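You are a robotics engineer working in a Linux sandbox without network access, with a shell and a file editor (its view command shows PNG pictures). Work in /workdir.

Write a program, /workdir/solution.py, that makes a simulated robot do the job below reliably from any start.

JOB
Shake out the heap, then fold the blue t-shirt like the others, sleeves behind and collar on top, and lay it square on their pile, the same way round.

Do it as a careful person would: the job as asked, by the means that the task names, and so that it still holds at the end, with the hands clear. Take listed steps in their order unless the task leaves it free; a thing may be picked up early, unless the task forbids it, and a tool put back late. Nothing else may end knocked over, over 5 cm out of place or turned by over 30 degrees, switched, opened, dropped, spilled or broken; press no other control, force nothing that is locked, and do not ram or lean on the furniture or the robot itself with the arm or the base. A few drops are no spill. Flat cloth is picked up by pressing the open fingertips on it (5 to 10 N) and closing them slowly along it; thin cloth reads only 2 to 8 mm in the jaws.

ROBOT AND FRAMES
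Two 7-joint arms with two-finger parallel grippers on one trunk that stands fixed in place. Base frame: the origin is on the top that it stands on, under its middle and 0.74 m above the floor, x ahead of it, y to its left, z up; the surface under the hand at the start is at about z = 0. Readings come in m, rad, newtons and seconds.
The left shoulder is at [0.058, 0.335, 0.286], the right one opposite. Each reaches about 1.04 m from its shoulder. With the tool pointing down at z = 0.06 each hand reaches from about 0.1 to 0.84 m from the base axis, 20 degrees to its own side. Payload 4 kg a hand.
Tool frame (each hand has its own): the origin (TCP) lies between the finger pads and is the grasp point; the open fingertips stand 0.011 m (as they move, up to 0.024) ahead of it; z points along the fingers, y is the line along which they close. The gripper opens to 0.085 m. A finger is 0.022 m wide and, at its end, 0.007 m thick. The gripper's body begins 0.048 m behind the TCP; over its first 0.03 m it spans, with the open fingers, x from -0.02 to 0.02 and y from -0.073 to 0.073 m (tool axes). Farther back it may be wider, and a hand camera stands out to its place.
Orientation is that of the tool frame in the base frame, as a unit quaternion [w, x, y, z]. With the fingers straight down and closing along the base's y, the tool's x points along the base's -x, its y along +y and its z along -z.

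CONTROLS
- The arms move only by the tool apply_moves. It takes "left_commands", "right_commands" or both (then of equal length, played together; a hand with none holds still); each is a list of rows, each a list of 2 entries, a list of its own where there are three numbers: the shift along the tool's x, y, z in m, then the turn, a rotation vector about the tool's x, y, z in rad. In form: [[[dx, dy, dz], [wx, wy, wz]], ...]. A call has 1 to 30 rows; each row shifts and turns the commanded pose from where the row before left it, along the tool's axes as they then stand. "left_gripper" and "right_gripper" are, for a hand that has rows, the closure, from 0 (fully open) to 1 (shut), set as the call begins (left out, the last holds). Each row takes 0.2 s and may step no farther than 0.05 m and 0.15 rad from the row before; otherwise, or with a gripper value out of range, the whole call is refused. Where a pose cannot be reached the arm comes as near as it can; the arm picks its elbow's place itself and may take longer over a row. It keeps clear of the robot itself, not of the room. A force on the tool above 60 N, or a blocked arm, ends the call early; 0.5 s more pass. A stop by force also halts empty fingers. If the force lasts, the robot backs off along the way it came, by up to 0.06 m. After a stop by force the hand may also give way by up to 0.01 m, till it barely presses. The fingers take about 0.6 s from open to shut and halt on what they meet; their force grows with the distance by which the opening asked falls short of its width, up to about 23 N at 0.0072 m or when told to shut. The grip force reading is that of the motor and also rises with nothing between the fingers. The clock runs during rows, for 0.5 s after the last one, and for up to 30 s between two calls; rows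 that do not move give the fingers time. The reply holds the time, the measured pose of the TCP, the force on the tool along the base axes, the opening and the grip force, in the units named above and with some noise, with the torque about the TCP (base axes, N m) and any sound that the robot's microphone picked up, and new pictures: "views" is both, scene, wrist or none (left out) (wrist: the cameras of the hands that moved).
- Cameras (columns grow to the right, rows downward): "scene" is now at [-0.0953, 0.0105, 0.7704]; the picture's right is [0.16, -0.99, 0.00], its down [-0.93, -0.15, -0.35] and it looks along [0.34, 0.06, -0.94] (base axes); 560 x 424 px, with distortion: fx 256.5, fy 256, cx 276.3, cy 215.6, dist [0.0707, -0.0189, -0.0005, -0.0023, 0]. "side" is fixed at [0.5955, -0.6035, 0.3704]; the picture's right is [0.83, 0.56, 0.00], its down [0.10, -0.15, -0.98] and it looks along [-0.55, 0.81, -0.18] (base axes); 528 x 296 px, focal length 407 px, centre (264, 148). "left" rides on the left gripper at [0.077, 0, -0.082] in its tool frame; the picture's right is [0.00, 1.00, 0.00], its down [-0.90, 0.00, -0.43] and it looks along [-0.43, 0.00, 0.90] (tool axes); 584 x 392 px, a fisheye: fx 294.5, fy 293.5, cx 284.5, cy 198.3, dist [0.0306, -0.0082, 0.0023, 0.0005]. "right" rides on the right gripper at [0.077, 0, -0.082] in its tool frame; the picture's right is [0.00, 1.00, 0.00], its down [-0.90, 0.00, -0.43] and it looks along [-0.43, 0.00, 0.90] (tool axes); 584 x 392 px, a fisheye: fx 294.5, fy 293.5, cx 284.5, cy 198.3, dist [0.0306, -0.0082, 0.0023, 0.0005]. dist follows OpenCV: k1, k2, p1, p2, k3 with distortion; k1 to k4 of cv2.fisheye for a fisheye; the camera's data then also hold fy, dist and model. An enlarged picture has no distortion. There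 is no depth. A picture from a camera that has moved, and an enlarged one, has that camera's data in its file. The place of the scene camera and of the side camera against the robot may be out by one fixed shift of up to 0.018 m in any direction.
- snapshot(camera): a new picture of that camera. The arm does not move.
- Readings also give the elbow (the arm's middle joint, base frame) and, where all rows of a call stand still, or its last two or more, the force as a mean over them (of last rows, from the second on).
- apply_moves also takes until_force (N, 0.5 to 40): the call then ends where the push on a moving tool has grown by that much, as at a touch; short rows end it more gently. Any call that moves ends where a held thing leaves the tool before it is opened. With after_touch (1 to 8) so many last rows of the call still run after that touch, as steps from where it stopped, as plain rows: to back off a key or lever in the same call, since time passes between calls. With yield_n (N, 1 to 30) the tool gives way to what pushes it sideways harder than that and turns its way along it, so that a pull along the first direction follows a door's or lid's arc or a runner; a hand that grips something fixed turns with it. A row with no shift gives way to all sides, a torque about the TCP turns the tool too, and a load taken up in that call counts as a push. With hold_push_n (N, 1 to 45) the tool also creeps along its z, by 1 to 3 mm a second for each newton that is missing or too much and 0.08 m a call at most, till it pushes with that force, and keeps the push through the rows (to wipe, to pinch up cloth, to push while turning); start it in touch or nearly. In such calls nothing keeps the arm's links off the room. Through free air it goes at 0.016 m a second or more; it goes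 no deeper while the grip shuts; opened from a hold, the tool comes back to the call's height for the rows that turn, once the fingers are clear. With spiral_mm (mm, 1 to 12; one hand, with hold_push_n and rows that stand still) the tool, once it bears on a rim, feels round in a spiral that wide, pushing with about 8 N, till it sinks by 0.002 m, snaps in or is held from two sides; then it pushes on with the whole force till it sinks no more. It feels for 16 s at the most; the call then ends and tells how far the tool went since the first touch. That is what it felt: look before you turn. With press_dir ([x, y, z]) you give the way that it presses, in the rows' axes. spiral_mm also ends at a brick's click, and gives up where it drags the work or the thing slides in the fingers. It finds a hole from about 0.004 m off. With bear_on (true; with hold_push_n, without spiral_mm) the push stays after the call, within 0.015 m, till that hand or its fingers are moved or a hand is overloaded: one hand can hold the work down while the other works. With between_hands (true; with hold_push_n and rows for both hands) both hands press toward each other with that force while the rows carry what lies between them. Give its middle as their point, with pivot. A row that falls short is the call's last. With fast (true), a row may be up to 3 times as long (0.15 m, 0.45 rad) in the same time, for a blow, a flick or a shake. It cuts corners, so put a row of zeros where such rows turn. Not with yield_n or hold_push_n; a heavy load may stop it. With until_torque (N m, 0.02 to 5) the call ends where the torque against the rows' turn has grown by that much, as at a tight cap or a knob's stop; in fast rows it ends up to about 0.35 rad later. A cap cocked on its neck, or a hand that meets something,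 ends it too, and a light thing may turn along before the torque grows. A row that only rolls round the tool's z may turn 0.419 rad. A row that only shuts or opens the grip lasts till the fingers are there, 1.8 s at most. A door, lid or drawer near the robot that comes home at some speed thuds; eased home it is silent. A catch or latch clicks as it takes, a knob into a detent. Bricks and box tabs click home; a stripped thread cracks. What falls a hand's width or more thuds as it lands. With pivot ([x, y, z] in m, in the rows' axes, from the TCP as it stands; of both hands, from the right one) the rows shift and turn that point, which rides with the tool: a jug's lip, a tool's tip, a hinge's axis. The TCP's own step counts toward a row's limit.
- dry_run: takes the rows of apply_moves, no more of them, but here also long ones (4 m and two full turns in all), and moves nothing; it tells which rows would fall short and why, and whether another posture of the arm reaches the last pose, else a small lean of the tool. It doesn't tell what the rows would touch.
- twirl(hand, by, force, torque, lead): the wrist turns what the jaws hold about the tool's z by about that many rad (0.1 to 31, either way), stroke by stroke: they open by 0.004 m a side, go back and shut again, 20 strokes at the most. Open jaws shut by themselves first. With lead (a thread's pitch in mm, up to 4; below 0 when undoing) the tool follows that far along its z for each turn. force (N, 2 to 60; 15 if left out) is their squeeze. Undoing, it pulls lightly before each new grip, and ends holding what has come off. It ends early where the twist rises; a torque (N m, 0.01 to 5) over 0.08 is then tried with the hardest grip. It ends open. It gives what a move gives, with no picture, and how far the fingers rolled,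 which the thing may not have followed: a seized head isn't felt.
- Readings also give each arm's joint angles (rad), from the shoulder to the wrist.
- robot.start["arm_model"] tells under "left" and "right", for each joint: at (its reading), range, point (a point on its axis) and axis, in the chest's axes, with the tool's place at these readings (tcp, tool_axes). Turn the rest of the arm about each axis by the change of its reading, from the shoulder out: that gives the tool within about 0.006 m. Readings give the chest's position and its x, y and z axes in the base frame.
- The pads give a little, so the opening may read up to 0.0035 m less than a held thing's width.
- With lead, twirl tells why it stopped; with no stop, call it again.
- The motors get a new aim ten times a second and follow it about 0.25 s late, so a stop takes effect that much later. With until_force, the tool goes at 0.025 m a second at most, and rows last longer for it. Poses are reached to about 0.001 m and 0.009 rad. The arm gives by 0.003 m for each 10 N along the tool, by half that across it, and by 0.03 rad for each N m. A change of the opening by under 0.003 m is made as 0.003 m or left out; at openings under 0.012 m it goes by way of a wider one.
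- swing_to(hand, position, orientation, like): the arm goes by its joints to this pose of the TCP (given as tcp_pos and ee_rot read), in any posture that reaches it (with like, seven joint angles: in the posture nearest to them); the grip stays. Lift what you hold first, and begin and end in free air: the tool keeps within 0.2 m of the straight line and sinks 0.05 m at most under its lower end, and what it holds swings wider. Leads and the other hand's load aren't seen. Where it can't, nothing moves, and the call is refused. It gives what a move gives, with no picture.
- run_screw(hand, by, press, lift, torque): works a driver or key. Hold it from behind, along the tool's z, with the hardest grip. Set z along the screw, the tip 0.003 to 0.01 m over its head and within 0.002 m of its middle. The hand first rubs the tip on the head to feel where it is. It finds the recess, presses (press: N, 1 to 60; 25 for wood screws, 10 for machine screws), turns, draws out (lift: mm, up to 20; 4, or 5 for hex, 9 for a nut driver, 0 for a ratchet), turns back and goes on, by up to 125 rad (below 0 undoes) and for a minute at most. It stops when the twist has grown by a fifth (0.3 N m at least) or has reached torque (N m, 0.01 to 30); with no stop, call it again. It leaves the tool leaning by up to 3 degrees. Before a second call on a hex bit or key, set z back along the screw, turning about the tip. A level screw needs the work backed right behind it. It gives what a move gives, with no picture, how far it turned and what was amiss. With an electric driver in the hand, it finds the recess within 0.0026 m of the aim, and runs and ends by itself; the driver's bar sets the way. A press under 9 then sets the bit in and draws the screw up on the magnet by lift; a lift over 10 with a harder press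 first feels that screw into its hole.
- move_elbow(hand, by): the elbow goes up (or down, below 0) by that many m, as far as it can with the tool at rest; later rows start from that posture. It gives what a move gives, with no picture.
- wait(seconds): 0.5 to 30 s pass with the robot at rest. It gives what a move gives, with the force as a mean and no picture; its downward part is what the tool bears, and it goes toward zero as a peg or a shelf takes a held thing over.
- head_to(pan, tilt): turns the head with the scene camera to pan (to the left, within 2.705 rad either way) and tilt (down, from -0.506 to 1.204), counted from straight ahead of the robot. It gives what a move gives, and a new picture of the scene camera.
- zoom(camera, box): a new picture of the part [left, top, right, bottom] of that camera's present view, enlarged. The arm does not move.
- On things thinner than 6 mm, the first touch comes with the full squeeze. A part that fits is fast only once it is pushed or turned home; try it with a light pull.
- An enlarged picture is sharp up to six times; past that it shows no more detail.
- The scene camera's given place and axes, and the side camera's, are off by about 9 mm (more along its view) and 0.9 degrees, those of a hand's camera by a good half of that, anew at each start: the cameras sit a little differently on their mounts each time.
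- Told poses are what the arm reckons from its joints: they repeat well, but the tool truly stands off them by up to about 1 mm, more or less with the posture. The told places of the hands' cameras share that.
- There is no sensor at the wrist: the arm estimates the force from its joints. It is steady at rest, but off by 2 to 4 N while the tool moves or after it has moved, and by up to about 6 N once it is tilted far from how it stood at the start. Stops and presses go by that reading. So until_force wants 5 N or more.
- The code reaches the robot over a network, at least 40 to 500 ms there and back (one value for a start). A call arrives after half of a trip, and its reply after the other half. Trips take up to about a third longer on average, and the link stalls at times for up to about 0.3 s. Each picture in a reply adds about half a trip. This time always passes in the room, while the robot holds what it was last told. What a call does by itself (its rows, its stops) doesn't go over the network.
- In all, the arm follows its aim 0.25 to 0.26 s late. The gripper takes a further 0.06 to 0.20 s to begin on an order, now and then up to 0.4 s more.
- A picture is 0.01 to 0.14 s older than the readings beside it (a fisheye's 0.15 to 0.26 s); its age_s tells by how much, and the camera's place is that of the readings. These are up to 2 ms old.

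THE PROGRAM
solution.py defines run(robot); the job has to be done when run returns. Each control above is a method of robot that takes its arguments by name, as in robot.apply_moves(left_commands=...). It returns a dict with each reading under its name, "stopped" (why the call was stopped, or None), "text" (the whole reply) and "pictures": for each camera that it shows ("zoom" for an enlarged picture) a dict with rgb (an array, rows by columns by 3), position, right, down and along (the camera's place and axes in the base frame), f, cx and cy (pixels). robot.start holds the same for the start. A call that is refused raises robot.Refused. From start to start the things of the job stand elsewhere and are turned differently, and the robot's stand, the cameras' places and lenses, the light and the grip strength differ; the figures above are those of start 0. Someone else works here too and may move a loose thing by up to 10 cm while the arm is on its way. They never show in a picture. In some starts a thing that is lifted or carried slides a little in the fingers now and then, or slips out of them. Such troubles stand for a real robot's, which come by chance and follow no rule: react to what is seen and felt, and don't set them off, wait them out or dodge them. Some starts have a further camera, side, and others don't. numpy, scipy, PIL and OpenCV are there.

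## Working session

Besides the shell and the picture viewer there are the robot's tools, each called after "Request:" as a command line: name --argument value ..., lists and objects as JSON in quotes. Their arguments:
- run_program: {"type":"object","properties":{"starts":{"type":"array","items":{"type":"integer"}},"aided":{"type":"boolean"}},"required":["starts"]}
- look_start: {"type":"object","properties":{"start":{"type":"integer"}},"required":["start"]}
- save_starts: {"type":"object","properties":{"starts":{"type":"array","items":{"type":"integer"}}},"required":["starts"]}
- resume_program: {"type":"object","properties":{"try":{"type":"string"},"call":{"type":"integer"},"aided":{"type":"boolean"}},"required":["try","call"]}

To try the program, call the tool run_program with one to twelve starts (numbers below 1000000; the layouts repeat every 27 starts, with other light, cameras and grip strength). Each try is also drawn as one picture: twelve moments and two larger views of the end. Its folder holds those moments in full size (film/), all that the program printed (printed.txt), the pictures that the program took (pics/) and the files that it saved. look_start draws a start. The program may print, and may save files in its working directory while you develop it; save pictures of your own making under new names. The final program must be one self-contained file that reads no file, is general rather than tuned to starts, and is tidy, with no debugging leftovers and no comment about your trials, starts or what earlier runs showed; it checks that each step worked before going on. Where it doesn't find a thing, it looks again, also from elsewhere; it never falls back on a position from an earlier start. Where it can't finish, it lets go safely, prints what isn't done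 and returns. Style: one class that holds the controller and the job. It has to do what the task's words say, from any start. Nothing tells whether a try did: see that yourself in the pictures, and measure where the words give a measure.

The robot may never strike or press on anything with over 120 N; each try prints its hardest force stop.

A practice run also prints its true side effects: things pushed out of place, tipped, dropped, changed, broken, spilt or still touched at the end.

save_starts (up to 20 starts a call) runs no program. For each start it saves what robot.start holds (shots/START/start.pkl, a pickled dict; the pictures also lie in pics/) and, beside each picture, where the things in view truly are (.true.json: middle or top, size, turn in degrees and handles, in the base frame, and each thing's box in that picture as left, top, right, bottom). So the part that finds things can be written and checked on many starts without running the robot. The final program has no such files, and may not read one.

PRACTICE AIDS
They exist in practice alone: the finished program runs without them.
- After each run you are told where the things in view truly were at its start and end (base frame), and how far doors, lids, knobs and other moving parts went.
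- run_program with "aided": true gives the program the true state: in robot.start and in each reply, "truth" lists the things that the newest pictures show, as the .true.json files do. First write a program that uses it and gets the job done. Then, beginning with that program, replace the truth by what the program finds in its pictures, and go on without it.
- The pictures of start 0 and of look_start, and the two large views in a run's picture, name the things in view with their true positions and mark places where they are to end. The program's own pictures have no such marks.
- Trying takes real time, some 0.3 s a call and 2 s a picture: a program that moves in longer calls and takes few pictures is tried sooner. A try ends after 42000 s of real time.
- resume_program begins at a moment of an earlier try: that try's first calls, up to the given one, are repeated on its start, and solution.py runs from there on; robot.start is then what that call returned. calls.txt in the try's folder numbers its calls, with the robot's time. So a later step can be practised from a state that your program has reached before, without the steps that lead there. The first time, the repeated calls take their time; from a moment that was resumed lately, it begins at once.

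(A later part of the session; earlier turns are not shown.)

```bash
cd /workdir/runs; sed -n 38,48p 015_start5/calls.txt | cut -c1-300; for s in 5 3 0 22 1; do echo == $s; grep -v "     T " 015_start$s/log.txt | grep -A32 -m1 "stacking_plan" | grep "tip\|PLAN\|MISS" | sed 's/F \[.*gap [0-9.]* [0-9.]*//' | cut -c1-200; done; cat ../dev/kin.py
```

```text
38 92.2 s apply_moves
39 112.4 s swing_to
40 115.8 s swing_to
41 121.5 s apply_moves
42 123.9 s apply_moves
43 127.7 s apply_moves
44 130.2 s apply_moves
45 132.5 s apply_moves
46 138.4 s apply_moves
47 140.8 s apply_moves
48 143.7 s apply_moves
== 5
  PLAN cost 69 strain 14.1 handicap 0 stacking_plan of 4 6.5s clear {'llean': '5@18', 'rlean': '33@18', 'smooth': 21}
     l tip [0.3302, 0.54, 0.2299] yaw/lean [2.47, 0.06, -0.03]  [0.0, 0.2, 0.7, 1.9, -0.1, 1.2, 1.4]
     r tip [0.3295, -0.5402, 0.2295] yaw/lean [2.49, 0.07, 0.03]  [-0.5, 0.2, 0.1, 1.9, 0.0, 1.2, -0.1]
     l tip [0.2571, -0.151, 0.1525] yaw/lean [0.67, 0.04, 0.11]  [1.1, 0.6, 0.0, 1.5, -0.1, 1.0, 1.4]
     r tip [0.4581, 0.0033, 0.1506] yaw/lean [3.8, -0.06, -0.07]  [0.5, 0.6, -0.3, 1.6, 0.2, 0.9, -0.2]
     l tip [0.3213, -0.1016, 0.042] yaw/lean [0.67, -0.05, -0.03]  [1.1, 0.7, 0.1, 1.6, 0.0, 0.8, 1.4]
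     r tip [0.3905, -0.0447, 0.0422] yaw/lean [3.82, 0.07, 0.06]  [0.5, 0.7, -0.3, 1.8, 0.2, 0.8, -0.2]
     l tip [0.2057, 0.034, 0.281] yaw/lean [0.61, -0.19, 0.05]  [1.4, -0.0, 0.1, 1.9, 0.2, 1.2, 1.2]
     r tip [0.2852, 0.0976, 0.2824] yaw/lean [3.69, -0.05, -0.07]  [0.9, 0.4, -0.3, 1.4, 0.2, 1.3, -0.7]
     l tip [0.1392, 0.135, 0.2799] yaw/lean [-0.13, -0.25, -0.03]  [1.6, -0.2, 0.0, 2.1, 0.3, 1.3, 1.6]
     r tip [0.228, 0.1108, 0.2769] yaw/lean [2.94, -0.03, -0.01]  [1.1, 0.4, -0.2, 1.4, 0.1, 1.3, -1.5]
     l tip [-0.0159, 0.1812, 0.2811] yaw/lean [-0.45, -0.1, -0.01]  [1.8, -0.3, -0.3, 2.1, 0.0, 1.4, 1.6]
     r tip [0.0721, 0.1411, 0.2741] yaw/lean [2.69, -0.0, 0.01]  [1.4, 0.4, -0.2, 1.4, 0.1, 1.4, -2.1]
     l tip [-0.0777, 0.3269, 0.2806] yaw/lean [-1.02, -0.17, -0.13]  [1.0, -0.8, -0.8, 2.1, -0.4, 1.8, 2.5]
     r tip [-0.0337, 0.2431, 0.2722] yaw/lean [2.21, -0.01, -0.19]  [1.7, 0.5, -0.1, 1.2, 0.1, 1.2, -2.7]
  MISS 0.008 drift 1.10 {'left': [2.1, -0.3, -0.5, 2.1, -0.2, 1.5, 1.5], 'right': [1.6, 0.5, -0.2, 1.2, 0.1, 1.2, -2.8]}
     l tip [-0.145, 0.2959, 0.1715] yaw/lean [-1.09, -0.27, -0.23]  [0.6, -0.9, -1.4, 2.1, -0.6, 1.6, 2.5]
     r tip [-0.0964, 0.212, 0.1727] yaw/lean [2.15, 0.07, -0.09]  [1.7, 0.6, -0.1, 1.4, 0.0, 1.1, -2.9]
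     l tip [-0.2371, 0.2451, 0.0801] yaw/lean [-1.06, -0.18, -0.17]  [0.4, -1.1, -1.6, 2.0, -0.9, 1.5, 2.5]
     r tip [-0.1903, 0.1605, 0.0812] yaw/lean [2.12, 0.29, 0.05]  [1.7, 0.8, -0.2, 1.5, -0.2, 0.9, -2.8]
  MISS 0.001 drift 1.98 {'left': [2.4, 0.6, -0.5, 2.0, 0.2, 0.9, 1.2], 'right': [1.7, 0.8, -0.3, 1.5, -0.1, 0.8, -2.9]}
== 3
  PLAN cost 61 strain 11.6 handicap 0 stacking_plan of 4 8.6s clear {'llean': '6@18', 'rlean': '25@18', 'smooth': 21}
     l tip [0.3301, 0.5395, 0.2299] yaw/lean [2.53, 0.07, -0.01]  [0.1, 0.2, 0.9, 1.9, -0.1, 1.2, 1.4]
     r tip [0.3296, -0.541, 0.2302] yaw/lean [2.57, 0.04, 0.03]  [-0.4, 0.2, 0.3, 1.9, 0.0, 1.1, 0.1]
     l tip [0.2433, -0.2139, 0.1524] yaw/lean [0.66, 0.04, 0.12]  [1.2, 0.7, 0.1, 1.4, -0.2, 1.0, 1.4]
     r tip [0.4417, -0.0573, 0.1519] yaw/lean [3.81, -0.04, -0.07]  [0.5, 0.5, -0.2, 1.7, 0.1, 0.9, 0.0]
     l tip [0.3089, -0.1644, 0.0415] yaw/lean [0.67, -0.04, -0.03]  [1.2, 0.8, 0.1, 1.4, -0.1, 0.9, 1.4]
     r tip [0.38, -0.1068, 0.042] yaw/lean [3.81, 0.07, 0.05]  [0.5, 0.6, -0.1, 1.9, 0.1, 0.7, -0.0]
     l tip [0.1922, -0.0279, 0.2803] yaw/lean [0.59, -0.23, 0.11]  [1.6, 0.1, 0.2, 1.8, 0.2, 1.1, 1.1]
     r tip [0.2724, 0.0342, 0.2806] yaw/lean [3.66, -0.09, -0.02]  [0.9, 0.2, -0.2, 1.6, 0.1, 1.3, -0.6]
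     l tip [0.134, 0.1327, 0.2802] yaw/lean [-0.18, -0.26, -0.04]  [1.8, -0.2, 0.1, 2.1, 0.3, 1.3, 1.6]
     r tip [0.2207, 0.1005, 0.2792] yaw/lean [2.86, -0.1, 0.03]  [1.2, 0.4, -0.1, 1.4, 0.1, 1.4, -1.6]
     l tip [-0.072, 0.204, 0.2834] yaw/lean [-0.43, -0.08, -0.01]  [0.5, -0.9, -0.7, 2.0, -0.5, 1.7, 2.5]
     r tip [0.017, 0.1646, 0.2741] yaw/lean [2.71, 0.0, -0.02]  [1.6, 0.5, -0.1, 1.3, 0.1, 1.4, -2.1]
     l tip [-0.1496, 0.3587, 0.282] yaw/lean [5.71, -0.05, -0.14]  [1.2, -0.8, -0.9, 2.0, -0.6, 1.8, 1.8]
     r tip [-0.0701, 0.3109, 0.2754] yaw/lean [2.58, -0.0, -0.33]  [1.8, 0.6, -0.1, 1.1, 0.2, 1.1, -2.4]
  MISS 0.006 drift 1.06 {'left': [2.2, -0.2, -0.7, 2.0, -0.2, 1.4, 0.9], 'right': [1.7, 0.6, -0.1, 1.1, 0.1, 1.1, -2.4]}
     l tip [-0.1834, 0.2984, 0.1721] yaw/lean [-0.52, -0.15, -0.31]  [0.5, -0.8, -1.5, 2.1, -0.7, 1.6, 1.9]
     r tip [-0.1007, 0.2515, 0.1724] yaw/lean [2.63, 0.08, -0.2]  [1.7, 0.6, -0.2, 1.4, 0.1, 0.9, -2.4]
     l tip [-0.2364, 0.2073, 0.0789] yaw/lean [-0.51, -0.06, -0.22]  [0.2, -0.9, -1.7, 2.0, -1.0, 1.4, 2.1]
     r tip [-0.1535, 0.1605, 0.0792] yaw/lean [2.64, 0.24, 0.01]  [1.7, 0.7, -0.3, 1.6, -0.1, 0.8, -2.3]
  MISS 0.002 drift 2.02 {'left': [2.2, 0.5, -0.5, 2.0, 0.1, 0.8, 0.9], 'right': [1.6, 0.7, -0.3, 1.6, -0.1, 0.8, -2.3]}
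== 0
  PLAN cost 108 strain 16.0 handicap 0 stacking_plan of 4 7.3s clear {'llean': '14@19', 'rlean': '49@19', 'ryaw': '5@13', 'rroll': '4@2', 'smooth': 28}
     l tip [0.3303, 0.5395, 0.2303] yaw/lean [2.33, 0.03, -0.05]  [0.0, 0.2, 0.7, 1.9, -0.1, 1.1, 1.5]
     r tip [0.3306, -0.5397, 0.2299] yaw/lean [5.14, 0.1, 0.01]  [-0.4, 0.2, 0.2, 1.8, 0.0, 1.2, 2.6]
     l tip [0.2695, -0.0269, 0.1519] yaw/lean [0.68, -0.03, 0.05]  [1.1, 0.4, 0.1, 1.9, -0.0, 0.8, 1.5]
     r tip [0.4629, 0.1304, 0.1529] yaw/lean [6.95, -0.03, -0.08]  [0.7, 0.8, -0.4, 1.1, 0.3, 1.2, 2.8]
     l tip [0.3345, 0.0243, 0.0417] yaw/lean [0.67, -0.24, -0.2]  [1.3, 0.6, 0.3, 1.9, 0.3, 0.6, 1.2]
     r tip [0.4044, 0.0803, 0.0411] yaw/lean [6.95, 0.22, 0.17]  [0.7, 1.0, -0.4, 1.1, 0.2, 1.3, 2.8]
     l tip [0.2179, 0.1598, 0.2801] yaw/lean [0.59, -0.35, -0.29]  [1.6, -0.1, 0.2, 2.0, 0.4, 1.4, 1.0]
     r tip [0.2966, 0.2199, 0.2811] yaw/lean [6.75, 0.12, -0.07]  [0.9, 0.8, -0.4, 0.8, 0.1, 1.6, 2.4]
     l tip [0.1419, 0.1629, 0.2799] yaw/lean [-0.15, -0.35, -0.1]  [1.9, -0.2, 0.1, 2.1, 0.4, 1.4, 1.5]
     r tip [0.2331, 0.1396, 0.2794] yaw/lean [6.03, 0.19, 0.06]  [1.0, 0.6, -0.2, 1.1, -0.0, 1.6, 1.7]
     l tip [-0.0439, 0.1815, 0.2794] yaw/lean [-0.42, -0.23, -0.05]  [2.1, -0.1, -0.2, 2.0, 0.1, 1.4, 1.2]
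     r tip [0.0464, 0.1493, 0.2801] yaw/lean [5.79, 0.3, 0.05]  [1.2, 0.5, -0.3, 1.3, -0.2, 1.5, 1.2]
     l tip [-0.1927, 0.3316, 0.2807] yaw/lean [5.26, -0.1, 0.21]  [2.6, 0.0, -0.8, 1.9, 0.2, 1.4, 0.7]
     r tip [-0.1402, 0.2512, 0.2803] yaw/lean [5.37, 0.21, -0.22]  [1.7, 0.5, -0.2, 1.2, -0.1, 1.1, 0.4]
     l tip [-0.0614, 0.5021, 0.2815] yaw/lean [4.94, -0.1, 0.05]  [2.7, -0.3, -1.0, 2.0, -0.2, 1.4, 0.9]
     r tip [-0.0376, 0.4111, 0.2798] yaw/lean [5.22, -0.05, -0.44]  [1.8, 0.8, 0.0, 0.8, 0.1, 1.1, 0.3]
     l tip [-0.1162, 0.4866, 0.1825] yaw/lean [4.93, -0.15, -0.05]  [2.6, 0.2, -1.1, 2.2, 0.0, 1.0, 0.7]
     r tip [-0.0938, 0.393, 0.182] yaw/lean [5.34, 0.09, -0.47]  [1.7, 0.8, -0.1, 1.2, 0.1, 0.7, 0.4]
     l tip [-0.2291, 0.4554, 0.0799] yaw/lean [4.99, -0.23, -0.11]  [2.8, 0.6, -0.8, 2.0, 0.3, 0.9, 0.6]
     r tip [-0.2036, 0.3627, 0.0792] yaw/lean [5.0, 0.37, -0.51]  [1.7, 0.9, -0.3, 1.5, -0.2, 0.2, 0.2]
== 22
  PLAN cost 79 strain 14.2 handicap 0 stacking_plan of 4 6.7s clear {'llean': '6@18', 'rlean': '36@18', 'rroll': '4@19', 'smooth': 26}
     l tip [0.3296, 0.5398, 0.2297] yaw/lean [2.39, 0.03, -0.03]  [-0.1, 0.2, 0.7, 1.9, -0.1, 1.1, 1.5]
     r tip [0.3299, -0.5402, 0.2297] yaw/lean [2.41, 0.07, 0.01]  [-0.4, 0.2, 0.3, 1.9, 0.0, 1.2, -0.1]
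     l tip [0.2588, -0.0763, 0.153] yaw/lean [0.67, 0.06, 0.11]  [1.0, 0.4, -0.1, 1.8, -0.1, 0.9, 1.5]
     r tip [0.4563, 0.0788, 0.1553] yaw/lean [3.81, -0.04, -0.11]  [0.6, 0.7, -0.3, 1.4, 0.1, 1.0, -0.2]
     l tip [0.3215, -0.0264, 0.0425] yaw/lean [0.67, -0.07, -0.05]  [1.0, 0.6, 0.0, 1.8, 0.1, 0.7, 1.4]
     r tip [0.3914, 0.0302, 0.0418] yaw/lean [3.82, 0.07, 0.05]  [0.7, 0.8, -0.2, 1.6, 0.2, 0.9, -0.3]
     l tip [0.2062, 0.1084, 0.2819] yaw/lean [0.64, -0.19, 0.04]  [1.6, -0.2, 0.3, 2.1, 0.3, 1.2, 1.1]
     r tip [0.286, 0.1708, 0.2804] yaw/lean [3.7, -0.03, -0.1]  [1.0, 0.5, -0.2, 1.2, 0.1, 1.3, -0.7]
     l tip [0.1359, 0.1558, 0.2805] yaw/lean [-0.24, -0.1, -0.07]  [0.2, -0.4, -0.7, 2.1, -0.1, 1.4, 2.5]
     r tip [0.2271, 0.1231, 0.278] yaw/lean [2.87, 0.02, 0.01]  [1.2, 0.4, -0.1, 1.3, 0.0, 1.4, -1.5]
     l tip [-0.0789, 0.2146, 0.2835] yaw/lean [-0.55, -0.05, -0.04]  [0.5, -0.8, -0.8, 2.0, -0.5, 1.7, 2.5]
     r tip [0.0053, 0.1694, 0.2772] yaw/lean [2.64, 0.08, -0.01]  [1.6, 0.5, -0.1, 1.3, -0.0, 1.4, -2.1]
     l tip [-0.1292, 0.4272, 0.2824] yaw/lean [5.32, -0.08, -0.03]  [1.5, -0.8, -0.8, 2.0, -0.6, 1.8, 1.8]
     r tip [-0.0787, 0.3473, 0.2764] yaw/lean [2.2, 0.04, -0.41]  [1.8, 0.6, 0.0, 1.1, 0.0, 1.0, -2.7]
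  MISS 0.005 drift 1.12 {'left': [2.7, -0.2, -0.7, 2.0, -0.2, 1.4, 0.8], 'right': [1.8, 0.6, -0.0, 1.1, 0.1, 1.0, -2.7]}
     l tip [-0.19, 0.3853, 0.1717] yaw/lean [5.37, -0.24, -0.15]  [1.0, -0.8, -1.4, 2.0, -0.7, 1.6, 2.0]
     r tip [-0.1347, 0.3089, 0.172] yaw/lean [2.22, 0.19, -0.35]  [1.8, 0.7, -0.1, 1.4, -0.1, 0.7, -2.7]
     l tip [-0.278, 0.3229, 0.0798] yaw/lean [-0.93, -0.21, -0.16]  [0.6, -1.0, -1.7, 1.9, -1.0, 1.5, 2.1]
     r tip [-0.2222, 0.2464, 0.0802] yaw/lean [2.23, 0.41, -0.24]  [1.7, 0.8, -0.3, 1.6, -0.3, 0.5, -2.6]
  MISS 0.001 drift 2.04 {'left': [2.6, 0.6, -0.5, 1.9, 0.2, 0.9, 0.9], 'right': [1.7, 0.8, -0.3, 1.6, -0.2, 0.5, -2.6]}
== 1
  PLAN cost 80 strain 7.8 handicap 0 stacking_plan of 4 6.6s clear {'llean': '14@2', 'rlean': '27@18', 'rroll': '4@2', 'smooth': 26}
     l tip [0.3298, 0.5401, 0.2302] yaw/lean [2.34, 0.04, -0.07]  [0.2, 0.2, 0.9, 1.9, -0.1, 1.1, 1.5]
     r tip [0.3299, -0.5398, 0.2299] yaw/lean [5.12, 0.13, 0.04]  [-0.5, 0.2, 0.1, 1.8, 0.1, 1.2, 2.5]
     l tip [0.2951, -0.0518, 0.1519] yaw/lean [0.69, -0.09, 0.01]  [1.2, 0.4, 0.2, 1.8, -0.0, 0.9, 1.4]
     r tip [0.492, 0.1037, 0.1543] yaw/lean [6.93, -0.07, -0.12]  [0.5, 0.8, -0.5, 1.2, 0.4, 1.1, 2.8]
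     l tip [0.3595, -0.0021, 0.0423] yaw/lean [0.67, -0.29, -0.23]  [1.3, 0.7, 0.3, 1.8, 0.2, 0.7, 1.2]
     r tip [0.4305, 0.054, 0.0422] yaw/lean [6.95, 0.17, 0.14]  [0.6, 1.0, -0.5, 1.2, 0.4, 1.3, 2.8]
     l tip [0.2436, 0.1358, 0.2799] yaw/lean [0.58, -0.33, -0.33]  [1.6, 0.1, 0.3, 1.9, 0.4, 1.4, 1.2]
     r tip [0.3208, 0.1973, 0.2788] yaw/lean [6.72, 0.07, -0.03]  [0.9, 0.8, -0.5, 0.8, 0.3, 1.6, 2.3]
     l tip [0.136, 0.1606, 0.2799] yaw/lean [-0.24, -0.37, -0.11]  [1.9, -0.2, 0.1, 2.1, 0.4, 1.4, 1.5]
     r tip [0.2234, 0.1258, 0.2801] yaw/lean [5.93, 0.18, 0.07]  [1.0, 0.6, -0.3, 1.1, 0.0, 1.6, 1.5]
     l tip [-0.0632, 0.1984, 0.2803] yaw/lean [-0.42, -0.28, -0.0]  [2.2, -0.1, -0.4, 2.0, 0.1, 1.5, 1.0]
     r tip [0.0252, 0.161, 0.28] yaw/lean [5.79, 0.23, 0.02]  [1.2, 0.5, -0.4, 1.3, -0.0, 1.4, 1.0]
     l tip [-0.1891, 0.3512, 0.2805] yaw/lean [5.52, -0.1, 0.18]  [2.6, 0.0, -0.9, 1.9, 0.2, 1.4, 0.4]
     r tip [-0.1186, 0.2849, 0.279] yaw/lean [5.65, 0.15, -0.27]  [1.7, 0.6, -0.3, 1.1, 0.1, 1.1, 0.6]
     l tip [-0.0778, 0.5636, 0.2794] yaw/lean [5.41, -0.07, -0.09]  [2.7, -0.2, -1.1, 1.9, -0.3, 1.3, 0.3]
     r tip [-0.0126, 0.4942, 0.2801] yaw/lean [5.53, -0.09, -0.65]  [1.7, 0.9, -0.1, 0.8, 0.4, 0.9, 0.6]
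     l tip [-0.1295, 0.5188, 0.1725] yaw/lean [5.44, -0.07, -0.12]  [2.7, 0.2, -1.2, 2.2, 0.0, 0.8, 0.1]
     r tip [-0.0646, 0.4493, 0.1704] yaw/lean [5.69, -0.04, -0.61]  [1.8, 0.8, -0.1, 1.1, 0.4, 0.6, 0.6]
     l tip [-0.2046, 0.4432, 0.0796] yaw/lean [5.5, -0.16, -0.17]  [2.7, 0.6, -0.9, 2.2, 0.3, 0.7, 0.2]
     r tip [-0.1389, 0.3761, 0.0779] yaw/lean [5.51, 0.22, -0.57]  [1.7, 0.9, -0.2, 1.5, 0.3, 0.2, 0.4]
import numpy as np
from scipy.spatial.transform import Rotation as Rot
def rotm(axis, a):
    x,y,z=axis; c,s=np.cos(a),np.sin(a); C=1-c
    return np.array([[c+x*x*C,x*y*C-z*s,x*z*C+y*s],[y*x*C+z*s,c+y*y*C,y*z*C-x*s],[z*x*C-y*s,z*y*C+x*s,c+z*z*C]])
class Arm:
    def __init__(s, start, h):
        m=start['arm_model'][h]; c=np.array(start['chest position'])
        s.at=np.array(m['at']); s.rng=np.array(m['range']); s.pt=np.array(m['point'])+c
        s.ax=np.array(m['axis']); s.ax/=np.linalg.norm(s.ax,axis=1)[:,None]
        s.tcp=np.array(m['tcp'])+c; s.R=Rot.from_matrix(np.array(m['tool_axes']).T).as_matrix()
    def fk(s,q):
        R=np.eye(3); t=np.zeros(3); P=[];A=[]
        for i in range(7):
            P.append(R@s.pt[i]+t); A.append(R@s.ax[i])
            Ri=rotm(s.ax[i],q[i]-s.at[i]); t=t+R@(s.pt[i]-Ri@s.pt[i]); R=R@Ri
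        return R@s.tcp+t, R@s.R, np.array(P), np.array(A)
    def ik(s,p,R,q,it=30):
        q=np.array(q,float)
        for k in range(it):
            p0,R0,P,A=s.fk(q)
            e=np.r_[p-p0,0.3*Rot.from_matrix(R@R0.T).as_rotvec()]
            if np.linalg.norm(e)<1e-4: break
            J=np.vstack([np.cross(A,p0-P).T,0.3*A.T])
            w=np.ones(7)
            for _ in range(3):
                dq=w*(J.T@np.linalg.solve((J*w)@J.T+1e-4*np.eye(6),e))
                bad=((q+dq<s.rng[:,0])|(q+dq>s.rng[:,1]))&(w>0)
                if not bad.any(): break
                w[bad]=0
            dq*=min(1,0.3/max(np.abs(dq).max(),1e-9))
            q=np.clip(q+dq,s.rng[:,0],s.rng[:,1])
        p0,R0,P,A=s.fk(q)
        return q,np.linalg.norm(p-p0),Rot.from_matrix(R@R0.T).magnitude()
```

```bash
cd /workdir/dev; ls; wc -l src/*; cat build.sh; cat ed.py
```

```text
all2.sh
basins.pkl
basins.py
build.sh
cost.py
dbg.py
draw.py
e1.py
e2.py
e3.py
ed.py
geo.py
kin.py
layouts.py
lib0.py
lib1.py
load.py
looks.py
mock0.py
mock1.py
mock2.py
piles.py
probes.pkl
sheet.py
src
src_v1
src_v2
src_v3
src_v4
src_v5
t_b2.py
t_bas.py
t_bas2.py
t_bas3.py
t_bas4.py
t_bas5.py
t_bench.py
t_c.py
t_cal.py
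t_cal2.py
t_col.py
t_coll.py
t_ease.py
t_end.py
t_f.py
t_far.py
t_fk.py
t_foot.py
t_hang.py
t_hang2.py
t_heap.py
t_hem.py
t_hemlog.py
t_null.py
t_outline.py
t_p100.py
t_pile.py
t_pk.py
t_plan.py
t_probe.py
t_probe2.py
t_room.py
t_room2.py
t_room3.py
t_see.py
t_spots.py
t_st.py
t_st2.py
t_st3.py
t_stack.py
t_stack2.py
t_stack3.py
t_track.py
t_tuck.py
t_two.py
t_two2.py
t_v.py
v1.py
v2.py
v3.py
why.py
x1.py
x2.py
x3.py
  142 src/a_head.py
  298 src/b_motion.py
  329 src/c_see.py
   57 src/d_room.py
  251 src/e_cloth.py
  215 src/f_job.py
 1292 total
#!/bin/bash
cd /workdir/dev; cat src/[a-f]_*.py > /workdir/solution.py
for n in "$@"; do cat $n >> /workdir/solution.py; done
import os
def path(fn): return fn if os.path.exists(fn) else '/workdir/dev/src/'+fn+('' if fn.endswith('.py') else '.py')
def sub(fn,a,b,n=1):
    p=path(fn); s=open(p).read(); assert s.count(a)>=1,(fn,a); assert n==0 or s.count(a)==n,(fn,a,s.count(a)); open(p,'w').write(s.replace(a,b))
def between(fn,a,b,new):
    p=path(fn); s=open(p).read(); i=s.index(a); j=s.index(b,i+1) if b else len(s); open(p,'w').write(s[:i]+new+s[j:])
```

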